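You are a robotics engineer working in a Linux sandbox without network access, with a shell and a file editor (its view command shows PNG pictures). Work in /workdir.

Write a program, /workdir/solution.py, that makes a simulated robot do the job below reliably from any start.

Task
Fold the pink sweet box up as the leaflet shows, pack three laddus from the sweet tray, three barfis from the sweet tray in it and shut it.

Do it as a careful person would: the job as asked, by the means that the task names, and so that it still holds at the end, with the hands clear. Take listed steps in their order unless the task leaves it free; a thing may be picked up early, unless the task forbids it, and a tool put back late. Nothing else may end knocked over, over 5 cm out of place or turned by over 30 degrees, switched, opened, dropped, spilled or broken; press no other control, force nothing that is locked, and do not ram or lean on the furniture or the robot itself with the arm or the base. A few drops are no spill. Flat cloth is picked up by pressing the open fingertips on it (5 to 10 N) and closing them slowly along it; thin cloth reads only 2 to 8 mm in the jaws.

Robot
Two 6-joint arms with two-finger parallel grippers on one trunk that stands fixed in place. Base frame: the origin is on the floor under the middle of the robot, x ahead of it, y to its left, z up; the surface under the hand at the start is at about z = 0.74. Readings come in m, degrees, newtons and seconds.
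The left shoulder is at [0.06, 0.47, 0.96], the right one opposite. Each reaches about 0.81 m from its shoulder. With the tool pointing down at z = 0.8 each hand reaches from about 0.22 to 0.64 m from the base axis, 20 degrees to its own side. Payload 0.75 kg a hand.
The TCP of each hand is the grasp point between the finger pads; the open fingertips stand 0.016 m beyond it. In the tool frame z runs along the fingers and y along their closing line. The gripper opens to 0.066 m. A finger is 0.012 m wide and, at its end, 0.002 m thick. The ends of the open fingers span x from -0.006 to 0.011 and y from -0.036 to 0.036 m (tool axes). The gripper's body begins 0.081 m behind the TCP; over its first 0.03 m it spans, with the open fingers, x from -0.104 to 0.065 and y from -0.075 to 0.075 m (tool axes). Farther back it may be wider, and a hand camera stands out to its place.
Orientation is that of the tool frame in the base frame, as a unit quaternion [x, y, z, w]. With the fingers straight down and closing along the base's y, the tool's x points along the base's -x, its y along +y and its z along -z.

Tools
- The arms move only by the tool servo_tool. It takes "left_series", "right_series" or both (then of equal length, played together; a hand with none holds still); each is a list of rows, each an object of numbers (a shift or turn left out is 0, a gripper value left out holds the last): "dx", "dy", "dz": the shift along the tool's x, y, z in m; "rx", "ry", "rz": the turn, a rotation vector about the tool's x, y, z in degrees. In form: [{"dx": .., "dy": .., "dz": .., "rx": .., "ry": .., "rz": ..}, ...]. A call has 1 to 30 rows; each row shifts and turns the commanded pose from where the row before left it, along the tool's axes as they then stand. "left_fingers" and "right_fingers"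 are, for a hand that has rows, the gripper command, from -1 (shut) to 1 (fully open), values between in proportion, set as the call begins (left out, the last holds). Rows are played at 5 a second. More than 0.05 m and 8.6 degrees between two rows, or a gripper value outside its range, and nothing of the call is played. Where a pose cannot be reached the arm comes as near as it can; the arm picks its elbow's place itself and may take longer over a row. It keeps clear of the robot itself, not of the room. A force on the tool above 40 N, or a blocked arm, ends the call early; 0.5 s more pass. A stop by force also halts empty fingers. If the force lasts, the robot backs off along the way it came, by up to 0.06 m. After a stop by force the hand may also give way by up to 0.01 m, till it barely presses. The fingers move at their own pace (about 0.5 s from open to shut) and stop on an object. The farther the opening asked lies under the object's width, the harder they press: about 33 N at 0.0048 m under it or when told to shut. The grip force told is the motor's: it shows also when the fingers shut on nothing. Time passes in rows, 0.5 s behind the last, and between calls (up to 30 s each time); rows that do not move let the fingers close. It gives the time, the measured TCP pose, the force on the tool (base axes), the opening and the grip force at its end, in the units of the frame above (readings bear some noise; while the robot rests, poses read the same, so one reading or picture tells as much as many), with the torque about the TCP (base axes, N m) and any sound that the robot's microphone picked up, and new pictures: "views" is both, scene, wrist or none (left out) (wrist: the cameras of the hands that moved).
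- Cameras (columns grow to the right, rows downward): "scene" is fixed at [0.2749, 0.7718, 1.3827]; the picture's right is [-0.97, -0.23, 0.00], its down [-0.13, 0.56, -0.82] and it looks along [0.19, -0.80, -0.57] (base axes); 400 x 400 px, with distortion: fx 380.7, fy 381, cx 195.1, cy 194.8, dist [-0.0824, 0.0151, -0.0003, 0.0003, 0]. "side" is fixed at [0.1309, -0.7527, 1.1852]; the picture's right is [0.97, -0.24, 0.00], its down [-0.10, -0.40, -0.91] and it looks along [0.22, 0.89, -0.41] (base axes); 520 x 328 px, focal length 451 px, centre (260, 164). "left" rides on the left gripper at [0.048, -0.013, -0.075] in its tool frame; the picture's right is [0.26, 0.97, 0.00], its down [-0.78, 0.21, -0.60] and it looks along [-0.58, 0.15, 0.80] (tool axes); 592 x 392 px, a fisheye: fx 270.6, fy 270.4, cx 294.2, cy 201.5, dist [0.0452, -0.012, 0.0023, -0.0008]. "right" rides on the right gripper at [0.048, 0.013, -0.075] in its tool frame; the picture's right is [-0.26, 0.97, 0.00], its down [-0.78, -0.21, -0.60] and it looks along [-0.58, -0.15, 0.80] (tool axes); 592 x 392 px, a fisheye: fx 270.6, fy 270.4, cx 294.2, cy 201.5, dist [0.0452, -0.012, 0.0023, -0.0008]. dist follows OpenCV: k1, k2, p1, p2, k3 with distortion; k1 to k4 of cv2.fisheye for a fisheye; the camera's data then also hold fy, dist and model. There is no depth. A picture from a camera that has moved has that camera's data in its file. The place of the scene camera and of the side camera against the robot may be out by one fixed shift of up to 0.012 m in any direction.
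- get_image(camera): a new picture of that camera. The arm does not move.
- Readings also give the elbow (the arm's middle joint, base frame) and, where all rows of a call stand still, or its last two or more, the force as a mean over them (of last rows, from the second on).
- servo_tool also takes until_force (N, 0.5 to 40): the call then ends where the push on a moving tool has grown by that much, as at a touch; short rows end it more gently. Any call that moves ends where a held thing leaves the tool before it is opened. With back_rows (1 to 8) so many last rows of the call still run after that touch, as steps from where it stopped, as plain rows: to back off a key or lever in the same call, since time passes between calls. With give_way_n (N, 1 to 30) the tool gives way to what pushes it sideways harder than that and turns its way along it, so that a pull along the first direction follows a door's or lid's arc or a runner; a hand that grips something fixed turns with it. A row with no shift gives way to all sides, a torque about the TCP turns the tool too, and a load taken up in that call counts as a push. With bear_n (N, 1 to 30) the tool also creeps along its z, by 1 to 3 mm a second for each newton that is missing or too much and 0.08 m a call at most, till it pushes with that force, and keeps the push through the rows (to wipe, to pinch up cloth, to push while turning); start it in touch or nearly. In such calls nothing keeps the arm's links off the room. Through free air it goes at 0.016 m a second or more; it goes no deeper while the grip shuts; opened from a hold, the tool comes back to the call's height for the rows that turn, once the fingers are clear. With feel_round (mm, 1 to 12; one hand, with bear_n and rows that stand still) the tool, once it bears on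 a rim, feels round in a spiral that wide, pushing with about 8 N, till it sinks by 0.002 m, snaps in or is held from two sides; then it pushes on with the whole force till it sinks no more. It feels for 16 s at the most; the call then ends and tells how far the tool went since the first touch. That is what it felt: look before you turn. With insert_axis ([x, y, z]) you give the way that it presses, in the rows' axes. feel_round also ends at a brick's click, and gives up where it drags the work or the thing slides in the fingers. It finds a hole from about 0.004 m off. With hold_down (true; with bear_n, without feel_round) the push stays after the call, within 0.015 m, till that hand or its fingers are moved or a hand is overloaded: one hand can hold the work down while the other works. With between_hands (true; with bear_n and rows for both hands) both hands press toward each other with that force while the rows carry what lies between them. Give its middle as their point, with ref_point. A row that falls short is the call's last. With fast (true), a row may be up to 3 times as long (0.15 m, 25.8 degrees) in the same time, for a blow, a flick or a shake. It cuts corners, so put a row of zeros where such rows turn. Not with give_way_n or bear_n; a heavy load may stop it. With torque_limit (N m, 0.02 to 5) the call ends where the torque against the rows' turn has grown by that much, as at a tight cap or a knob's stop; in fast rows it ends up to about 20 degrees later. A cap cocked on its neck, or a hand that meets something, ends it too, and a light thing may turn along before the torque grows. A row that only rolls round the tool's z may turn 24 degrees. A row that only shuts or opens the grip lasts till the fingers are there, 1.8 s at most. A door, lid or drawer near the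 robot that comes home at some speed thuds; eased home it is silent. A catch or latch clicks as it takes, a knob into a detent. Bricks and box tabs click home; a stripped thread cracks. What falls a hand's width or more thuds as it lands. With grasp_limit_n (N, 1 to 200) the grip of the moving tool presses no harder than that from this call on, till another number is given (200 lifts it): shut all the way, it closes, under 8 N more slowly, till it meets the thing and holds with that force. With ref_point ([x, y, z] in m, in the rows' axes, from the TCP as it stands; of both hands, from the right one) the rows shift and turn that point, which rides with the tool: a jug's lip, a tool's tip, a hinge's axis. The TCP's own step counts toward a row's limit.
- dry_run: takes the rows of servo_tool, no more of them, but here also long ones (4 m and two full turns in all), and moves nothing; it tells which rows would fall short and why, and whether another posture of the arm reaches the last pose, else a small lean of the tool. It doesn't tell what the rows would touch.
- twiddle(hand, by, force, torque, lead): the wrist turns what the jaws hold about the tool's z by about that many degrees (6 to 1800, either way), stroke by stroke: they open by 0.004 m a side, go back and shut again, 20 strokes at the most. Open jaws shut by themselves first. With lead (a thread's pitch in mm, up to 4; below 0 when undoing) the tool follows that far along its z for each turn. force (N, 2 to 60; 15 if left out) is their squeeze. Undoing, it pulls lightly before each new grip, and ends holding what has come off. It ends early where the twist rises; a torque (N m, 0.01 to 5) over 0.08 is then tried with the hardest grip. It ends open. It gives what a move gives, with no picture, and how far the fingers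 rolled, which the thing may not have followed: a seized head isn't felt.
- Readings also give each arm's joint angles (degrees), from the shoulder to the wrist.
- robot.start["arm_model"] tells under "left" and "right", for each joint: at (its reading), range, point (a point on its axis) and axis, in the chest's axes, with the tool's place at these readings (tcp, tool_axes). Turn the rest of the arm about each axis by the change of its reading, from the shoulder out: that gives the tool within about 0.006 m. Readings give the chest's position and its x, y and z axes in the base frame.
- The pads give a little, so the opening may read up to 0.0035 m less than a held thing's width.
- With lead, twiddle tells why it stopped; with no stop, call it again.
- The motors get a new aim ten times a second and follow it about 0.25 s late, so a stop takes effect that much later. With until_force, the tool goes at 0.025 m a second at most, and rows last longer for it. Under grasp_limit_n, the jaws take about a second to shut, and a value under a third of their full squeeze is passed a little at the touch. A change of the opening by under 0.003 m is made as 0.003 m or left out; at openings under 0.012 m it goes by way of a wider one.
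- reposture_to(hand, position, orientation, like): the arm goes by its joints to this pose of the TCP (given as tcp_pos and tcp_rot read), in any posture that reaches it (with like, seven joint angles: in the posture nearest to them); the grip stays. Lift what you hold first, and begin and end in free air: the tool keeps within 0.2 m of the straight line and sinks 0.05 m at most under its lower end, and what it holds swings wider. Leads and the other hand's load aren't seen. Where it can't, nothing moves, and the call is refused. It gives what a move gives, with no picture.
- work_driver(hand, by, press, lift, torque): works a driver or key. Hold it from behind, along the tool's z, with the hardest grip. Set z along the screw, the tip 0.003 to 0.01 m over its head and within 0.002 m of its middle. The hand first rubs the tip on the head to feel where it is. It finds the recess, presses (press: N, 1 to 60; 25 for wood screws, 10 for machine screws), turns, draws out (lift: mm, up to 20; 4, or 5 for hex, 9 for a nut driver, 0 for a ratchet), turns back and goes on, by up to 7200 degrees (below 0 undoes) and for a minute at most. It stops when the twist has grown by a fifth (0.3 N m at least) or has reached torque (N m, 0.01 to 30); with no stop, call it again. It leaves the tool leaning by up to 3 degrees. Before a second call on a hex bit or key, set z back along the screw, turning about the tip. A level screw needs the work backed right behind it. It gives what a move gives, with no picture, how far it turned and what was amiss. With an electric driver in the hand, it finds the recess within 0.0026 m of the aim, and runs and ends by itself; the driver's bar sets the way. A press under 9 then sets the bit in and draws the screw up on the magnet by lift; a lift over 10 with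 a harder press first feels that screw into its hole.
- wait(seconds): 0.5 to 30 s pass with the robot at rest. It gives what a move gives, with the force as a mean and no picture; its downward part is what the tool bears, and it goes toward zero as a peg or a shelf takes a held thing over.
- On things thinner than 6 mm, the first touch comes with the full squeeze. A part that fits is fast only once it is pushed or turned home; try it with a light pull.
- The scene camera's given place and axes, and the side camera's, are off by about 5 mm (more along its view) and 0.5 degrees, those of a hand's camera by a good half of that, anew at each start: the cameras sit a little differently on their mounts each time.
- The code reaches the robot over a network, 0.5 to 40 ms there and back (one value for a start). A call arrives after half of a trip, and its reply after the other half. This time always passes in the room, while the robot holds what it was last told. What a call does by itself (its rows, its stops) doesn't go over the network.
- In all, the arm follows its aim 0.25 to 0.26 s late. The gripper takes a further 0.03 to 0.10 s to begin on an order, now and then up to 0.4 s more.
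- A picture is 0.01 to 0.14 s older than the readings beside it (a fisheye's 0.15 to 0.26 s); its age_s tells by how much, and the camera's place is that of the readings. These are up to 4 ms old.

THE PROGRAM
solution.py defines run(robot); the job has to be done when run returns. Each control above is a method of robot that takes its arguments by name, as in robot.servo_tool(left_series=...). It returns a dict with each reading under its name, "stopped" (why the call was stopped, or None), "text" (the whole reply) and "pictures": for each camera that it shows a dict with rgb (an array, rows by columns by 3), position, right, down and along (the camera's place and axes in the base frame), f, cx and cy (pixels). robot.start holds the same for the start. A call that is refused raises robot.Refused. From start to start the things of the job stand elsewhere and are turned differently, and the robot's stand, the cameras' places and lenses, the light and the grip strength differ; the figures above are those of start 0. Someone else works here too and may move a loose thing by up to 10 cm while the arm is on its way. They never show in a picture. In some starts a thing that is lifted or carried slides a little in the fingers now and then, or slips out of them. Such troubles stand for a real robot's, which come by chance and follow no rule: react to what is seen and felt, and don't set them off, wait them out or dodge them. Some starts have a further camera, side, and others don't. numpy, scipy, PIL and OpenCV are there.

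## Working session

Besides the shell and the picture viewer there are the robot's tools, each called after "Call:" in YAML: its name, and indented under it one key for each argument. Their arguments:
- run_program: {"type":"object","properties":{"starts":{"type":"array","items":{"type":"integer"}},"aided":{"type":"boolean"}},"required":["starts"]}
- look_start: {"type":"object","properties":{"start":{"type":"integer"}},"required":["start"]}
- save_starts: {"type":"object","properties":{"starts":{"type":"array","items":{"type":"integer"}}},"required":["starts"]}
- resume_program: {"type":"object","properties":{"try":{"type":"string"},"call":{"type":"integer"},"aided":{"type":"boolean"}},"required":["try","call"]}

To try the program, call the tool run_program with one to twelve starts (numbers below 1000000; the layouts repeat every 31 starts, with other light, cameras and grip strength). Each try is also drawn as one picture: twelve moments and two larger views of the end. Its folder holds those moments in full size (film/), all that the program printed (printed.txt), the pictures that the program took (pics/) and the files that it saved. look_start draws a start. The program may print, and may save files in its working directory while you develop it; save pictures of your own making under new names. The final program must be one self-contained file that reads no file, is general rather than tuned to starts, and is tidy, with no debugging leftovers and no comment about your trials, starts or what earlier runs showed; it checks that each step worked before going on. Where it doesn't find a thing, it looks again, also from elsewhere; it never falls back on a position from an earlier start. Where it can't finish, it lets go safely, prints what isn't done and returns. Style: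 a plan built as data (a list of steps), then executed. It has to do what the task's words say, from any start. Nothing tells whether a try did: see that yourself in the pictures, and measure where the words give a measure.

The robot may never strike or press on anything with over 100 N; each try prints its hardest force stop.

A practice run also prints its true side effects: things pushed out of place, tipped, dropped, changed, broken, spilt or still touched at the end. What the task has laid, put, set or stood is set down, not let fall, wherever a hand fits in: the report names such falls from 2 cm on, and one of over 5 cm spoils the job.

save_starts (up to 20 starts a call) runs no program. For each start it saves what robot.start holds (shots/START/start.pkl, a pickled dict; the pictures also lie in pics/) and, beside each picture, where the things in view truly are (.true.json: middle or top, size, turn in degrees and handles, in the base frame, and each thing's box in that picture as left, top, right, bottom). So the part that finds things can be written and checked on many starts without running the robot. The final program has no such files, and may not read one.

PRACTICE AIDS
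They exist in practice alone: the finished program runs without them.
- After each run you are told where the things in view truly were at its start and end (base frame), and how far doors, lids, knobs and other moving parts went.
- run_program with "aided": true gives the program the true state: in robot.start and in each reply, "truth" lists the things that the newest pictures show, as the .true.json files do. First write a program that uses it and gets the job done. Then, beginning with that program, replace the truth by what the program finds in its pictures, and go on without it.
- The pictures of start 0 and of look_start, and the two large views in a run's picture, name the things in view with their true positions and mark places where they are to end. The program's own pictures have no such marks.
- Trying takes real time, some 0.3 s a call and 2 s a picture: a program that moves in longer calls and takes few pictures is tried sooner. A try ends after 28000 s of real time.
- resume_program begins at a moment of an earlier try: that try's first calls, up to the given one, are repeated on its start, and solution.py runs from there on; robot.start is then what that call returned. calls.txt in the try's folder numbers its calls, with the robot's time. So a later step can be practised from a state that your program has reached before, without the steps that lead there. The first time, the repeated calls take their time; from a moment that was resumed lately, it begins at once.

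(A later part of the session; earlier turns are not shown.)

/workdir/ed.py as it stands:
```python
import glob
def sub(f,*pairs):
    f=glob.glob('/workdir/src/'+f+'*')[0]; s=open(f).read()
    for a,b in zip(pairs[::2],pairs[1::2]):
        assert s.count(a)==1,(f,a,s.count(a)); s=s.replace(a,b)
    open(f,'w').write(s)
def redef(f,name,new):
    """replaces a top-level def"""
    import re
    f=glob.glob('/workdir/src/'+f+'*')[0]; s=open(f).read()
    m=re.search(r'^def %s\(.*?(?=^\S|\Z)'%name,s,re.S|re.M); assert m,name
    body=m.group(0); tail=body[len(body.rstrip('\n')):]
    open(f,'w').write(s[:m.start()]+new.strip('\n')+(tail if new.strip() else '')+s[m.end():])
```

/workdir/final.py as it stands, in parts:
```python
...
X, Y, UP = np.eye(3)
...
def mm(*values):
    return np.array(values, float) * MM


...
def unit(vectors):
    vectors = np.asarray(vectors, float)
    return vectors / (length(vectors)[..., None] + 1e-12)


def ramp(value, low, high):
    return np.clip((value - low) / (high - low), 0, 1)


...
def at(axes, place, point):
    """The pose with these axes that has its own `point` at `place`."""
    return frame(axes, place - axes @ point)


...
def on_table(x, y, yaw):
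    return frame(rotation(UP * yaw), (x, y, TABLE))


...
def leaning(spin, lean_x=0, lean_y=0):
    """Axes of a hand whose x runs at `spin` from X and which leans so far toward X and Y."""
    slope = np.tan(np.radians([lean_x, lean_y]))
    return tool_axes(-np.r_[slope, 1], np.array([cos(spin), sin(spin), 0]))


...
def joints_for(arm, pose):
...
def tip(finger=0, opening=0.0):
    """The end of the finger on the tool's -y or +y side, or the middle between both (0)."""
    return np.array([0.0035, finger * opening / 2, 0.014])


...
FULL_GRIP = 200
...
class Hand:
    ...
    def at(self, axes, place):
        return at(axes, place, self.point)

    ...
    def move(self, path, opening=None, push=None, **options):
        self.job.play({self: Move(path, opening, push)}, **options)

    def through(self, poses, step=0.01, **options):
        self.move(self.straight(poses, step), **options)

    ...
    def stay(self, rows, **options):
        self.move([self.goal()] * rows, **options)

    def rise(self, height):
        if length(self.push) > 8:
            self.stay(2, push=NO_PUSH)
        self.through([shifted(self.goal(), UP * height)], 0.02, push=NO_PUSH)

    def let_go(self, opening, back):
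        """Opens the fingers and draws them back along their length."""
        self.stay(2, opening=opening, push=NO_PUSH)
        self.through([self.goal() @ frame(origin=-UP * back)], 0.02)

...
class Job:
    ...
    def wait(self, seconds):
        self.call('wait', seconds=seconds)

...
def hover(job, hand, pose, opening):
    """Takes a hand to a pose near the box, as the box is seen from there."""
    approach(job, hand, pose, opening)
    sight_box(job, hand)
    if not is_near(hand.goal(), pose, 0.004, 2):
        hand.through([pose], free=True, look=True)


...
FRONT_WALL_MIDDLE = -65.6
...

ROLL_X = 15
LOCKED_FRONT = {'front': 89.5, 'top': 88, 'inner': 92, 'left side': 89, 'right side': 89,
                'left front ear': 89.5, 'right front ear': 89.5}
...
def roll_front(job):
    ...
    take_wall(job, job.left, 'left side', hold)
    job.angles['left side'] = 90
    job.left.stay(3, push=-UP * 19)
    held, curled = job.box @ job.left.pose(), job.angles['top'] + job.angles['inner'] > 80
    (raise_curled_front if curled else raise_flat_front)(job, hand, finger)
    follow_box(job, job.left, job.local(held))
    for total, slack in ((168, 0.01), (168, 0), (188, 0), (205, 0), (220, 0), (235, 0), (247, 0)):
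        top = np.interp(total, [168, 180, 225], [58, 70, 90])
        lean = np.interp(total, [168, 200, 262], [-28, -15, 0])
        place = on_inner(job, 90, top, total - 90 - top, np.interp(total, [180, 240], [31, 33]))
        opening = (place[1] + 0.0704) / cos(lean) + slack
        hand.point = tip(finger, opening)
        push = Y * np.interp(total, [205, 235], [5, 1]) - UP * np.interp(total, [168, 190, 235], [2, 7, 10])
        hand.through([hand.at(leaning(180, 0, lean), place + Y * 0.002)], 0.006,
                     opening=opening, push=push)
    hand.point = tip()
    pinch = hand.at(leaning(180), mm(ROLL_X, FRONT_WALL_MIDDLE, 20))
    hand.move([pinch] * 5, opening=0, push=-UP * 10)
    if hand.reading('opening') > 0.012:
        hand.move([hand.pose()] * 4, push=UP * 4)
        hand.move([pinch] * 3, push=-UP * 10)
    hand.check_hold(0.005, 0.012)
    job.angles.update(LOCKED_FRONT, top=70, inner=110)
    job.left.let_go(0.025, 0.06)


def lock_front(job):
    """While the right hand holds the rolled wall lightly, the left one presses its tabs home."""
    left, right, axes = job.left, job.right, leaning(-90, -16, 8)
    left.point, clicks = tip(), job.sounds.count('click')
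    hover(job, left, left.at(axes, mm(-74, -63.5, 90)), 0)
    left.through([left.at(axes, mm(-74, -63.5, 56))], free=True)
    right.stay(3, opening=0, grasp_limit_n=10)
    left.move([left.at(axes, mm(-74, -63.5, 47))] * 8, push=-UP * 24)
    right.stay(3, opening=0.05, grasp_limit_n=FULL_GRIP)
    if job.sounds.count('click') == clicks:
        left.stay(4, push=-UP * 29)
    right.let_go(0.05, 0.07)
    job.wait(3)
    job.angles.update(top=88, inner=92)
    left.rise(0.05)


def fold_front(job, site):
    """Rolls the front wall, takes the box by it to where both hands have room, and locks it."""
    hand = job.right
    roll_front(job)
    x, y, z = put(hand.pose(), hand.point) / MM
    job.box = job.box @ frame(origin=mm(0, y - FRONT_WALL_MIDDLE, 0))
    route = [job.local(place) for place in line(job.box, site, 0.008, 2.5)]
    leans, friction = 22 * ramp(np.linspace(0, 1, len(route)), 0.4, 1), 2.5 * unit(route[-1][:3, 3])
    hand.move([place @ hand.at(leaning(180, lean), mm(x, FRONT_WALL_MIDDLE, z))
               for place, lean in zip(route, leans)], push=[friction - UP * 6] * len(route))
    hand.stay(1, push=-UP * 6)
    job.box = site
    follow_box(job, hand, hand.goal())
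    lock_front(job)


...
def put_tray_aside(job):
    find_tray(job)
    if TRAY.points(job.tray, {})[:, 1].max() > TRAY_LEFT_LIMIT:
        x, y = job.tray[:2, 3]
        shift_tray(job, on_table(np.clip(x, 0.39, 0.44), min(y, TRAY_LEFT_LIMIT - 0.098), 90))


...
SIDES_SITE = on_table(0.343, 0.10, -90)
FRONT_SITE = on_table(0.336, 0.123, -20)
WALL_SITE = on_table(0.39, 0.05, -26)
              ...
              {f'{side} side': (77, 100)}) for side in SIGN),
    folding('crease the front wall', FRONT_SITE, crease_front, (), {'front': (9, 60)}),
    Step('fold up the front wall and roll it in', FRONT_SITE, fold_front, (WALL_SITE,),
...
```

```bash
cd /workdir; cat > x1.py <<'E'
from final import *
np.set_printoptions(suppress=True,precision=1,linewidth=200)
for site in [(336,123,-20),(336,115,-20),(336,108,-20),(347,134,-22),(340,128,-22)]:
    b=on_table(site[0]/1e3,site[1]/1e3,site[2])
    print(site,[ (z,l,round(np.degrees(joints_for('right',b@at(leaning(180,0,l),mm(ROLL_X,FRONT_WALL_MIDDLE,z),tip())))[1],1)) for z in (10,20) for l in (0,-4,-8)])
E
python x1.py; sed -n 1,200p dry2.py; sed -n 76,101p src/b_arm.py
```

```text
(336, 123, -20) [(10, 0, np.float64(65.7)), (10, -4, np.float64(60.6)), (10, -8, np.float64(56.7)), (20, 0, np.float64(64.8)), (20, -4, np.float64(59.6)), (20, -8, np.float64(55.7))]
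(336, 115, -20) [(10, 0, np.float64(63.0)), (10, -4, np.float64(58.5)), (10, -8, np.float64(55.0)), (20, 0, np.float64(62.1)), (20, -4, np.float64(57.6)), (20, -8, np.float64(54.0))]
(336, 108, -20) [(10, 0, np.float64(61.0)), (10, -4, np.float64(56.9)), (10, -8, np.float64(53.6)), (20, 0, np.float64(60.0)), (20, -4, np.float64(55.9)), (20, -8, np.float64(52.6))]
(347, 134, -22) [(10, 0, np.float64(75.0)), (10, -4, np.float64(65.4)), (10, -8, np.float64(60.4)), (20, 0, np.float64(74.3)), (20, -4, np.float64(64.5)), (20, -8, np.float64(59.5))]
(340, 128, -22) [(10, 0, np.float64(68.3)), (10, -4, np.float64(62.3)), (10, -8, np.float64(58.0)), (20, 0, np.float64(67.4)), (20, -4, np.float64(61.3)), (20, -8, np.float64(57.1))]
"""offline: runs the plan kinematically on a layout and prints tight margins"""
import sys,tr,traceback
import final as F
from final import *
np.set_printoptions(suppress=True,precision=1,linewidth=200)
def tpose(th,n):
    b=[e for e in th if e['name']==n]
    return on_table(*b[0]['centre'][:2],b[0]['yaw']) if b else None
def tray_of(th):
    T=tpose(th,'sweet tray')
    if T is not None: return T
    l,b=[np.mean([e['centre'] for e in th if e['name']==n],0) for n in('laddu','barfi')]
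    return on_table(*(l+b)[:2]/2,np.degrees(np.arctan2(*(b-l)[1::-1])))
BODY=HAND_BODY[HAND_BODY[:,2]<-.0805]
FILL={n:(lambda G:G[p.outside(G)<1e-9])(grid(*zip(p.corners.min(0)[:2],p.corners.max(0)[:2]),(0,0),step=.005)[::2]) for n,p in BOX.panels.items()}
LOW=np.radians([-175,-104,22,-175,5,-175]); HIGH=np.radians([175,70,178,175,126,175])
LIM=dict(jump=8,q2=2,q3=3,q4=8,q5=10,q6=8,arms=20,plat=12,table=25,box=12,leaf=12,fing=6)
class Rb:
    class Refused(Exception): pass
STAT={}
def play(job,moves,free=False,look=False,holding=False,**k):
    m={}; low=lambda k,v:m.__setitem__(k,min(m.get(k,1e9),v)); fr=BOX.frames(job.angles)
    st=[f.name for f in traceback.extract_stack() if f.filename.endswith('final.py')]; tag='>'.join(st)
    cl=np.concatenate([put(job.box@fr[n],FILL[n]) for n in fr]); bx=cKDTree(cl)
    for h,mv in moves.items():
        if mv.opening is not None: h.w=mv.opening
        h.watching=False
        h.push=job.box[:3,:3]@h.pushes(mv)[-1]
    for i in range(max(len(v.path) for v in moves.values())):
        for h,mv in moves.items():
            q=joints_for(h.name,job.box@mv.path[min(i,len(mv.path)-1)]); low('jump',30-np.degrees(np.abs(q-h.aim).max())); h.aim=q
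            for j in range(1,6): low('q%d'%(j+1),np.degrees(min(q[j]-LOW[j],HIGH[j]-q[j])))
            T=tool_pose(h.name,q); b=put(T,BODY); f=put(T,np.r_[finger_surface(-1,h.w),finger_surface(1,h.w)][::3]); P=np.r_[b,f]
            low('plat',1e3*np.hypot(np.maximum(P[:,0]-.18,0),np.maximum(P[:,2]-.835,0)).min()); low('table',1e3*(b[:,2].min()-TABLE)); low('box',1e3*bx.query(b)[0].min())
            low('leaf',1e3*((.625-P[:,0])*.94+(P[:,2]-.74)*.34).min())
            if {'swing','watch','approach','park'}&set(st): low('fing',1e3*min(bx.query(f)[0].min(),f[:,2].min()-TABLE))
        low('arms',1e3*arms_apart(*(tool_pose(h.name,h.aim) for h in job.hands.values())))
    job.calls+=1
    bad={k:round(v) for k,v in m.items() if v<LIM[k]}
    if bad: job.bad.append(' '.join(['  ',job.step,''.join(h.name[0] for h in moves),tag.replace('>move','').replace('>through',''),str(bad)]))
F.Job.play=play; F.Job.wait=lambda j,s:None; F.Hand.pose=F.Hand.goal
F.Hand.joints=lambda h:h.aim; F.Hand.check_hold=lambda *a:None; F.Hand.view=lambda h:h.job
_rd=F.Hand.reading; F.Hand.reading=lambda h,n:.035 if n=='opening' else _rd(h,n)
F.inspect=lambda job,r=None:F.watch(job); F.sight_box=lambda *a:None
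F.fit_tray=lambda job,g:job.T if g is None else g
F.fit_edges=lambda v,s,p,*a:Fit(p,{},0,0,100,1); F.fit_camera=lambda *a:Fit(0,{},0,0,0,1)
def find_sweets(job,kind):
    S=[Sweet(kind,job.tray@frame(rotation(UP*5*(y//75)),mm(-37.5 if kind=='laddu' else 37.5,y,4))) for y in(-75,0,75)]
    n=job.n[kind]; S.sort(key=lambda one:length(gap(one.pose,job.box)[:2]))
    return S[n:]+[Sweet(kind,job.box@frame(origin=np.r_[s,0])) for s in SLOTS[kind][:n]]
F.find_sweets=find_sweets; F.fit_sweet=lambda job,k,p:(min(find_sweets(job,k),key=lambda s:length(s.pose[:3,3]-p)),1)
def survey(job):
    F.park(job,job.right)
    for h in job.hands.values():
        c=job.calls; F.sight_blank(job,h,0); job.info.append('%s%d'%(h.name[0],job.calls-c-1))
def dry(s,skip=lambda i,st:False,jit=None):
    rb=Rb(); rb.start=tr.start(s); job=Job(rb); th=tr.truth(s); job.box=tpose(th,'pink sweet box'); job.T=tray_of(th); job.calls=0; job.bad=[]; job.info=[]; job.n=dict(laddu=0,barfi=0)
    for h in job.hands.values(): h.w=.066
    for i,st in enumerate(PLAN):
        job.step='%d'%i
        if skip(i,st): continue
        try:
            if st.site is not None:
                c=job.calls; bring(job,st.site)
                if job.calls>c: job.info.append('bring%d:%d'%(i,job.calls-c))
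                if jit is not None: job.box=shifted(st.site@frame(rotation(UP*jit[2])),(jit[0],jit[1],0))
            (survey if st.action is F.survey else st.action)(job,*st.arguments)
            if st.action is pack: job.n[st.arguments[0]]+=1
            if st.doubts: F.watch(job)
            elif st.action is not F.survey: st.check(job)
        except Trouble as e: job.bad.append('   TROUBLE %s %s'%(st.name,e))
    print(s,job.calls,*job.info); print('\n'.join(job.bad)) if job.bad else 0
    return job
if __name__=='__main__': dry(int(sys.argv[1]))
            return poses[1:]
        count = int(np.ceil(count * excess))


def room(arm, poses):
    """What a path leaves to spare at joints and obstacles: the least of degrees and millimetres."""
    joints = np.array([joints_for(arm, pose) for pose in poses])
    jump = np.abs(np.diff(joints, axis=0)).max(initial=0)
    x, _, z = np.concatenate([put(pose, HAND_BODY) for pose in poses]).T
    platform = np.maximum(x - PLATFORM_EDGE, z - PLATFORM_TOP).min()
    leaflet = ((LEAFLET_FOOT - x) * cos(LEAFLET_LEAN) + (z - TABLE) * sin(LEAFLET_LEAN)).min()
    spare = min((joints - JOINT_LOW).min(), (JOINT_HIGH - joints).min(), np.pi / 2 - jump)
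    return min(np.degrees(spare), min(platform, leaflet) / MM - 12)


def arms_apart(left_pose, right_pose):
    """The least distance between the two hands and forearms."""
    clouds = []
    for arm, pose in (('left', left_pose), ('right', right_pose)):
        places = chain(arm, joints_for(arm, pose))[2]
        girth = 0.035 * np.r_[np.eye(3), -np.eye(3)]
        forearm = np.linspace(places[2], places[4], 12)[:, None] + girth
        clouds.append(np.r_[put(pose, HAND_BODY), forearm.reshape(-1, 3)])
    return cKDTree(clouds[0]).query(clouds[1])[0].min()
```

```bash
cd /workdir; grep -n "^28[0-3] " runs/073_start16/log.txt | cut -c1-120
cat > x2.py <<'E'
from ed import *
redef('h','lock_front','''
def lock_front(job):
    """The left hand presses the tabs home, while the right one, which guides them, eases its grip."""
    left, right, axes = job.left, job.right, leaning(-90, -16, 8)
    left.point, clicks = tip(), job.sounds.count('click')
    hover(job, left, left.at(axes, mm(-74, -63.5, 90)), 0)
    left.through([left.at(axes, mm(-74, -63.5, 56))], free=True)
    for press in (26, 29, 31):
        right.stay(3, opening=0, grasp_limit_n=10)
        left.move([left.at(axes, mm(-74, -63.5, 47))] * 8, push=-UP * press)
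        for grip, opening in ((7, 0), (5, 0), (3, 0), (1, 0), (FULL_GRIP, 0.03)):
            if job.sounds.count('click') == clicks:
                right.stay(3, opening=opening, grasp_limit_n=grip)
        if job.sounds.count('click') > clicks:
            break
        left.stay(4, push=-UP * 8)
        right.grip(0.005, 0.012)
    right.stay(3, opening=0.05, grasp_limit_n=FULL_GRIP)
    right.let_go(0.05, 0.07)
    job.wait(3)
    job.angles.update(top=88, inner=92)
    left.rise(0.05)
''')
sub('h',"np.interp(total, [168, 200, 262], [-28, -15, 0])","np.interp(total, [168, 200, 262], [-28, -15, -PINCH_LEAN])",
"pinch = hand.at(leaning(180), mm(ROLL_X","pinch = hand.at(leaning(180, 0, -PINCH_LEAN), mm(ROLL_X",
"ROLL_X = 15\n","ROLL_X, PINCH_LEAN = 15, 3\n",
"""    leans, friction = 22 * ramp(np.linspace(0, 1, len(route)), 0.4, 1), 2.5 * unit(route[-1][:3, 3])
    hand.move([place @ hand.at(leaning(180, lean), mm(x, FRONT_WALL_MIDDLE, z))
               for place, lean in zip(route, leans)], push=[friction - UP * 6] * len(route))
""","""    leans = np.linspace((0, -PINCH_LEAN), (22, 0), len(route) - len(route) * 2 // 5)
    leans, friction = [leans[0]] * (len(route) * 2 // 5) + list(leans), 2.5 * unit(route[-1][:3, 3])
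    hand.move([place @ hand.at(leaning(180, *lean), mm(x, FRONT_WALL_MIDDLE, z))
               for place, lean in zip(route, leans)], push=[friction - UP * 6] * len(route))
""")
sub('h',"""    leans = np.linspace((0, -PINCH_LEAN), (22, 0), len(route) - len(route) * 2 // 5)
    leans, friction = [leans[0]] * (len(route) * 2 // 5) + list(leans), 2.5 * unit(route[-1][:3, 3])
    hand.move([place @ hand.at(leaning(180, *lean), mm(x, FRONT_WALL_MIDDLE, z))
               for place, lean in zip(route, leans)], push=[friction - UP * 6] * len(route))
""","""    parts, friction = ramp(np.linspace(0, 1, len(route)), 0.4, 1), 2.5 * unit(route[-1][:3, 3])
    hand.move([place @ hand.at(leaning(180, 22 * part, PINCH_LEAN * (part - 1)), mm(x, FRONT_WALL_MIDDLE, z))
               for place, part in zip(route, parts)], push=[friction - UP * 6] * len(route))
""")
sub('j',"FRONT_SITE = on_table(0.336, 0.123, -20)","CREASE_SITE = on_table(0.334, 0.113, -18)\nFRONT_SITE = on_table(0.338, 0.115, -21)",
"'crease the front wall', FRONT_SITE","'crease the front wall', CREASE_SITE")
sub('i',"np.clip(x, 0.39, 0.44)","np.clip(x, 0.415, 0.44)")
E
python x2.py; ./stub "stop=13,tries=1,load='073_start16/state_241.pkl',n=281,pre=lambda job: (job.angles.update(front=50, top=42, inner=63), setattr(job,'box', dev.on_table(.425,.044,-37.3)), dev.F.inspect(job, dev.F.ROLL_STAGES))"; python dry2.py 16; python dry2.py 17
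```

```text
384:280 677s stand_back L2 e0.1,-0.5,-0.5 F-0,0,0 o65.8/0  
385:281 678s stand_back R2 e0.3,1.3,-1.8 F-0,-2,-1 o66.1/0  
386:282 682s bring>shift_box>take_wall>hover L14 e1.0,1.1,-2.2 F-3,0,1 o37.8/0  
388:283 684s bring>shift_box>take_wall L8 e-0.1,1.8,0.6 F-2,1,1 o37.8/0  
16 403 l5 r5 bring2:30 l5 r5 bring11:7 bring14:7 bring15:7
   15 l bring>shift_box>take_wall {'plat': 10}
   15 l bring>shift_box {'box': 1}
   21 l shut_lid {'box': 1}
17 383 l5 r5 bring2:10 l5 r5 bring11:7 bring14:7 bring15:7
   15 l bring>shift_box>take_wall {'plat': 10}
   15 l bring>shift_box {'box': 1}
   21 l shut_lid {'box': 1}
```

Call:
resume_program:
  try: "073_start16"
  call: 281
  aided: true

```text
start 16: the program ran to its end; ended at 759 s after 47 calls; force stops 0; side effects: sw tray was pushed out of place; picture: runs/075_start16/film.png
truly, at the start (base frame, m): pink sweet box middle [0.32, 0.212, 0.741], turned 49.0 degrees; laddu middle [0.339, -0.129, 0.76], turned -172.0 degrees; pink sweet box inside top [0.319, 0.213, 0.743], turned 49.0 degrees; laddu middle [0.363, -0.2, 0.76], turned 148.0 degrees; laddu middle [0.386, -0.271, 0.76], turned 108.0 degrees; barfi middle [0.412, -0.105, 0.754], turned 24.0 degrees; barfi middle [0.459, -0.247, 0.754], turned 14.0 degrees; barfi middle [0.435, -0.176, 0.754], turned 19.0 degrees; pink sweet box left front ear middle [0.316, 0.064, 0.741], turned to -0.0 degrees (shut 90.0, open 0.0); pink sweet box wall top middle [0.408, 0.134, 0.741], turned to -0.0 degrees (shut 90.0, open 0.0); pink sweet box front wall middle [0.389, 0.151, 0.741], turned to -0.0 degrees (shut 90.0, open 0.0); pink sweet box inner wall middle [0.428, 0.118, 0.741], turned to -0.0 degrees (shut 90.0, open 0.0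); pink sweet box left side middle [0.245, 0.126, 0.741], turned to 0.0 degrees (shut 90.0, open 0.0); sweet tray middle [0.399, -0.188, 0.747], turned 18.0 degrees; pink sweet box left back ear middle [0.176, 0.186, 0.741], turned to 0.0 degrees (shut 90.0, open 0.0); pink sweet box right front ear middle [0.466, 0.236, 0.741], turned to -0.0 degrees (shut 90.0, open 0.0)
truly, at the end (base frame, m): pink sweet box middle [0.395, 0.061, 0.742], turned -21.0 degrees; laddu middle [0.32, -0.225, 0.76], turned -103.0 degrees; pink sweet box inside top [0.396, 0.062, 0.743], turned -21.0 degrees; laddu middle [0.396, -0.229, 0.76], turned -143.0 degrees; laddu middle [0.471, -0.233, 0.76], turned 177.0 degrees; barfi middle [0.325, -0.153, 0.754], turned 95.0 degrees; barfi middle [0.475, -0.155, 0.754], turned 85.0 degrees; barfi middle [0.4, -0.154, 0.754], turned 90.0 degrees; pink sweet box wall top middle [0.372, -0.001, 0.787], turned to 90.6 degrees (shut 90.0, open 0.0); pink sweet box front wall middle [0.37, -0.004, 0.764], turned to 89.4 degrees (shut 90.0, open 0.0); pink sweet box inner wall middle [0.373, 0.003, 0.764], turned to 88.5 degrees (shut 90.0, open 0.0); pink sweet box left front ear middle [0.313, 0.021, 0.763], turned to 89.6 degrees (shut 90.0, open 0.0); pink sweet box left lid wing middle [0.362, 0.267, 0.742], turned to 1.4 degrees (shut 90.0, open 0.0); pink sweet box left back ear middle [0.358, 0.157, 0.763], turned to 62.5 degrees (shut 90.0, open 0.0); pink sweet box right front ear middle [0.431, -0.023, 0.764], turned to 89.6 degrees (shut 90.0, open 0.0); sweet tray middle [0.4, -0.193, 0.747], turned 89.0 degrees
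truly, parts that move: pink sweet box left front ear turns from 90 (shut) to 0 (open) degrees: -0 at the start, -0 to 90.2 on the way, 89.6 at the end; pink sweet box wall top turns from 90 (shut) to 0 (open) degrees: -0 at the start, -0 to 91.4 on the way, 90.6 at the end; pink sweet box front wall turns from 90 (shut) to 0 (open) degrees: -0 at the start, -0 to 90.7 on the way, 89.4 at the end; pink sweet box inner wall turns from 90 (shut) to 0 (open) degrees: -0 at the start, -0 to 114.5 on the way, 88.5 at the end; pink sweet box left side turns from 90 (shut) to 0 (open) degrees: 0 at the start, 0 to 92 on the way, 91.7 at the end; pink sweet box left back ear turns from 90 (shut) to 0 (open) degrees: 0 at the start, 0 to 77.4 on the way, 62.5 at the end; pink sweet box right front ear turns from 90 (shut) to 0 (open) degrees: -0 at the start, -0 to 98.4 on the way, 89.6 at the end; pink sweet box left lid wing turns from 90 (shut) to 0 (open) degrees: 0.2 at the start, 0.2 to 1.4 on the way, 1.4 at the end
```

```bash
cd /workdir; ./rl 075_start16 | cut -c1-190 | tail -42
```

```text
fold up the front wall and roll it in @284
  sight_box (427,45,-36.9) moved 1.0,0.6,0.3 err 5.9,-5.5,-0.9 m67 s0.89
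bring>shift_box L19 e-0.3,2.3,0.4 F3,0,-2 o1.8/33 [334,119,742,-21] 
 fit_box (338,115,-21.7) err 4.2,-3.8,-0.7 m503 s0.81 0.1s
  sight_box (339,115,-21.7) moved 0.7,-0.0,0.0 err 4.9,-3.8,-0.7 m51 s0.90
L3 e0.2,-0.2,0.2 F1,-0,23 o1.8/33 [334,119,741,-21] 
  sight_box (339,115,-21.5) moved 0.5,-0.3,0.2 err 5.5,-4.1,-0.5 m134 s0.98
>rcf R6 e-0.3,-0.5,0.9 F-1,-2,1 o66.1/0  
>rcf R5 e0.7,-0.1,-1.9 F-1,-7,3 o66.1/0 [336,121,742,-20] in63 fr90 feR94 sR82 
>rcf R1 e4.4,-0.6,-2.9 F-0,-5,-0 o52.5/2 [339,124,742,-18] 
  follow_box err 0.5,-9.1,-3.5 -> err 3.5,-6.4,-2.2
R4 e-0.2,2.5,5.3 F-1,-7,2 o52.2/1 [339,124,741,-18] fr85 feR88 
R1 e2.1,-1.9,0.2 F-0,-11,3 o43.0/3 [340,125,741,-18] fr91 feR94 
R3 e3.7,-0.7,1.0 F-0,-11,6 o43.0/2 [340,125,741,-17] in67 
R2 e4.5,0.3,4.1 F-0,-13,10 o38.1/4 [341,126,741,-17] in81 
R2 e4.0,-1.0,-2.8 F-0,-1,1 o34.3/0 [341,126,742,-18] in91 fr88 top50 feR89 sR86 STOP
R2 e3.7,-2.3,-6.1 F-1,-3,3 o28.3/0 [342,126,741,-17] in100 top58 
R1 e3.1,-2.3,-6.9 F-1,-3,2 o22.7/1 [341,126,741,-18] in104 top61 sR87 
R5 e-0.8,-2.3,-11.8 F-1,1,-1 o8.0/33 [338,123,742,-20] fr90 in114 top65 
fold_front R11 e9.1,-1.3,-1.0 F-3,-2,5 o8.0/33 [397,53,742,-25] 
fold_front R1 e8.8,-1.4,-0.9 F-1,-3,6 o8.0/33  
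  follow_box err -7.0,-3.0,-1.0 -> err 1.0,-7.4,-1.0
  sight_box (398,47,-25.5) moved 0.3,1.7,0.5 err 1.4,-5.7,-0.5 m106 s0.53
lock_front L4 e-0.0,-1.2,1.2 F0,0,1  
lock_front R3 e8.7,-0.4,-0.9 F-1,-5,4 o8.8/12  
lock_front L8 e-0.7,0.3,4.8 F-2,0,28  in110 top70 
lock_front R3 e9.0,-0.2,-1.3 F2,0,6 o8.8/7  
lock_front R3 e9.0,-0.2,-1.3 F1,-1,5 o8.8/8  
lock_front R3 e9.0,-0.2,-1.4 F2,-1,6 o9.1/4  in109 top71 
lock_front R3 e9.0,-0.4,-1.4 F0,-4,5 o9.1/3  in100 top80 sR89 {'heard': 'click, click'}
lock_front R3 e8.1,-1.1,-1.3 F0,-3,7 o49.7/0 [395,61,741,-21] in94 top85 
lock_front>wait  top91 in88 
lock_front>rise L2 e1.3,-0.6,3.8 F-1,1,1  
lock_front>rise L3 e0.0,-0.2,-0.3 F0,0,-2  
 fit_box (398,55,-21.6) err 3.4,-5.8,-0.6 m496 s0.80 fr 77/89.4 top 82/90.6 in 90/88.5 fr 77/89.4 top 82/90.6 in 90/88.5 beL 63/62.5 beR 7
759s cpu 6 {'feL': 90, 'top': 91, 'fr': 89, 'in': 88, 'sL': 92, 'beL': 62, 'feR': 90, 'bk': 0, 'lid': 0, 'sR': 89, 'beR': 74, 'wR': 
```

```bash
cd /workdir; python - <<'E'
from ed import *
sub('h',"((7, 0), (5, 0), (3, 0), (1, 0), (FULL_GRIP, 0.03))","((4, 0), (1, 0), (FULL_GRIP, 0.03))")
E
./st 073_start22 14 15 190 | head -32; ./st 073_start20 4 5 170 | sed -n 4,22p
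```

```text
=== 14 fold the lid's flaps @243
244 612s bring>shift_box>take_wall>hover L13 e1.7,-1.0,1.6 F-4,2,-1 o38.1/0 R13 e-0.7,0.3,1.7 F2,1,0 o66.0/0  
    sight_box (399,47,-25.1) moved 1.1,-0.6,0.1 err -3.6,2.5,0.9 m181 s0.90 m91 s0.77
245 614s bring>shift_box>take_wall L8 e0.2,1.2,0.2 F-1,-0,0 o38.1/0  
246 615s bring>shift_box>take_wall>grip L4 e0.3,1.2,-0.9 F2,-0,8 o8.4/32 [403,47,741,-26] 
247 621s bring>shift_box L26 e0.3,1.9,-0.9 F3,-1,-1 o8.4/33 [316,81,742,-90] 
248 622s bring>shift_box>let_go L2 e-2.1,0.2,-0.8 F1,1,-2 o30.3/0 [315,81,741,-90] top87 
249 623s bring>shift_box>let_go L3 e-1.3,0.7,-1.2 F-0,-0,-2 o30.3/0  
250 627s bring>inspect>watch L16 e-0.5,-1.4,-1.1 F0,2,-0 o66.0/0 R16 e0.2,0.7,-1.7 F2,-2,0 o66.0/0  
   fit_box (309,83,-90.1) err -5.8,2.4,-0.1 m616 s0.85 0.1s
251 632s fold_flaps>raise_lid>clasp>hover L22 e-0.1,-1.1,1.5 F-0,-3,0 o50.1/0 R22 e0.4,-0.2,0.8 F-1,2,-1 o66.0/0  bk41 
!! TROUBLE the box is not where it was fold_flaps>raise_lid>clasp>hover>sight_box
    sight_box (309,83,-90.1) moved 0.0,0.0,0.0 err -5.8,2.4,-0.1 m182 s0.43
252 633s stand_back L2 e-0.1,-0.3,-0.1 F1,2,-2 o50.1/0  
253 634s stand_back>let_go L2 e0.0,-0.4,-0.3 F1,4,-2 o62.1/0  
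254 635s stand_back>let_go L3 e-1.0,0.4,0.4 F-0,-4,1 o62.1/0  
255 636s stand_back R2 e0.0,-0.1,0.1 F-1,2,1 o66.0/0  
256 641s inspect>watch L20 e0.3,0.9,-1.1 F0,2,-1 o66.0/0 R20 e-0.8,-0.1,-1.8 F2,-2,1 o66.0/0  
   fit_box (309,83,-90.1) err -6.1,2.1,-0.1 m621 s0.86 wL 5/0.1 wR 10/0.1 tk 12/? bk 38/? lid 0/? 3.4s
!! TROUBLE it does not look right afterwards 
257 645s stand_back L2 e-0.1,0.3,-0.9 F-0,2,0 o66.0/0  
258 646s stand_back R2 e-0.2,0.2,-0.3 F3,-2,-0 o66.0/0  
259 651s fold_flaps>raise_lid>clasp>hover L23 e-0.1,0.2,2.1 F-0,-3,1 o50.1/0  
    sight_box (310,83,-90.2) moved 1.4,0.3,-0.1 err -4.6,2.3,-0.2 m175 s0.49
260 653s fold_flaps>raise_lid>clasp L5 e-0.8,-0.5,-0.6 F0,0,1 o50.1/0  
261 654s fold_flaps>raise_lid>clasp>grip L4 e-0.8,-0.5,-2.2 F-1,-2,1 o1.8/33 [316,81,743,-90,t1] 
262 660s fold_flaps>raise_lid L27 e1.8,-1.4,-1.7 F0,1,6 o1.8/33 [314,81,741,-91] lid65 beL89 bk77 
263 668s fold_flaps>raise_lid>wait  
264 672s fold_flaps>raise_lid L15 e0.0,0.4,-1.7 F-1,-2,1 o1.8/33 [315,79,742,-90] lid36 beL87 bk48 
265 675s fold_flaps>bend_flap>clasp>swing R14 e-0.6,-0.5,1.3 F-0,2,2 o35.1/0  
266 677s fold_flaps>bend_flap>clasp R5 e0.3,-0.1,0.2 F2,-2,-0 o35.1/0 [316,79,742,-90] 
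267 678s fold_flaps>bend_flap>clasp>grip R4 e0.1,1.7,0.6 F1,-1,-0 o1.8/34  tk10 
78 214s fold_side>pin>hover L3 e-1.0,0.4,-1.2 F-2,-2,0  
79 216s fold_side>pin L7 e1.1,1.1,2.7 F-4,-3,6 [349,102,742,-91] sL79 
80 217s fold_side>pin L3 e1.8,1.7,2.1 F2,1,23 [349,101,741,-91] 
81 220s fold_side>hover R12 e-0.1,-1.2,-0.4 F2,-1,1 o39.6/0  
    sight_box (350,102,-91.0) moved -2.5,-2.7,0.0 err 0.6,1.4,0.0 m80 s0.94
82 221s fold_side>lift_edge R3 e0.8,0.5,-0.8 F-1,-0,1 o39.6/0  
83 223s fold_side>lift_edge R5 e1.3,0.2,3.4 F8,-5,15 o40.2/2  
84 225s fold_side>lift_edge R9 e-1.1,1.1,0.9 F18,-3,7 o42.3/7 [349,102,741,-91] 
85 228s fold_side>lift_edge R15 e-18.4,-18.2,9.7 F4,-3,1 o39.6/0 [350,103,741,-91] sR15 
86 230s fold_side>lift_edge R5 e1.1,1.2,-2.7 F-4,3,-2 o39.6/0 [350,102,741,-91] 
87 231s fold_side>lift_edge R2 e-1.7,0.5,1.3 F-0,1,2 o39.6/0  
88 233s fold_side>lift_edge R5 e-0.3,0.7,3.3 F3,-2,16 o40.0/1  
89 235s fold_side>lift_edge R9 e-5.0,-2.7,1.2 F13,-1,4 o41.5/5  
90 239s fold_side>lift_edge R15 e-13.5,-5.6,16.4 F8,-2,-0 o40.0/1 [350,103,741,-91] sR70 
91 240s fold_side>lift_edge R5 e1.8,2.2,-3.6 F-4,2,-2 o39.6/0  sR33 
92 241s fold_side>lift_edge R2 e2.5,1.1,-0.5 F0,0,1 o39.6/0  
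93 243s fold_side>lift_edge R5 e1.4,1.4,3.3 F6,-5,14 o40.4/3  sR16 
94 245s fold_side>lift_edge R9 e-14.6,-10.3,2.4 F4,-1,0 o40.0/1  sR35 
95 249s fold_side>lift_edge R15 e-0.3,-25.5,29.5 F4,-2,0 o39.6/0  
```

```bash
cd /workdir && cat build && cat stub && ls src && wc -l src/*.py && ls runs | tail -5
```

```text
#!/bin/bash
cd /workdir; python - <<'P'
import glob
open('final.py','w').write('\n\n'.join(open(f).read() for f in sorted(glob.glob('src/*.py'))))
P
#!/bin/bash
cd /workdir; ./build
cat > solution.py <<E
import sys; sys.path.insert(0,'/workdir')
import dev
def run(robot): dev.main(robot,$1)
E
a_geometry.py
b_arm.py
c_shapes.py
d_vision.py
e_motion.py
f_looking.py
g_shifting.py
h_folding.py
i_packing.py
j_plan.py
  132 src/a_geometry.py
  121 src/b_arm.py
  135 src/c_shapes.py
  307 src/d_vision.py
  231 src/e_motion.py
  175 src/f_looking.py
  139 src/g_shifting.py
  474 src/h_folding.py
  196 src/i_packing.py
  138 src/j_plan.py
 2048 total
073_start20
073_start21
073_start22
074_start16
075_start16
```

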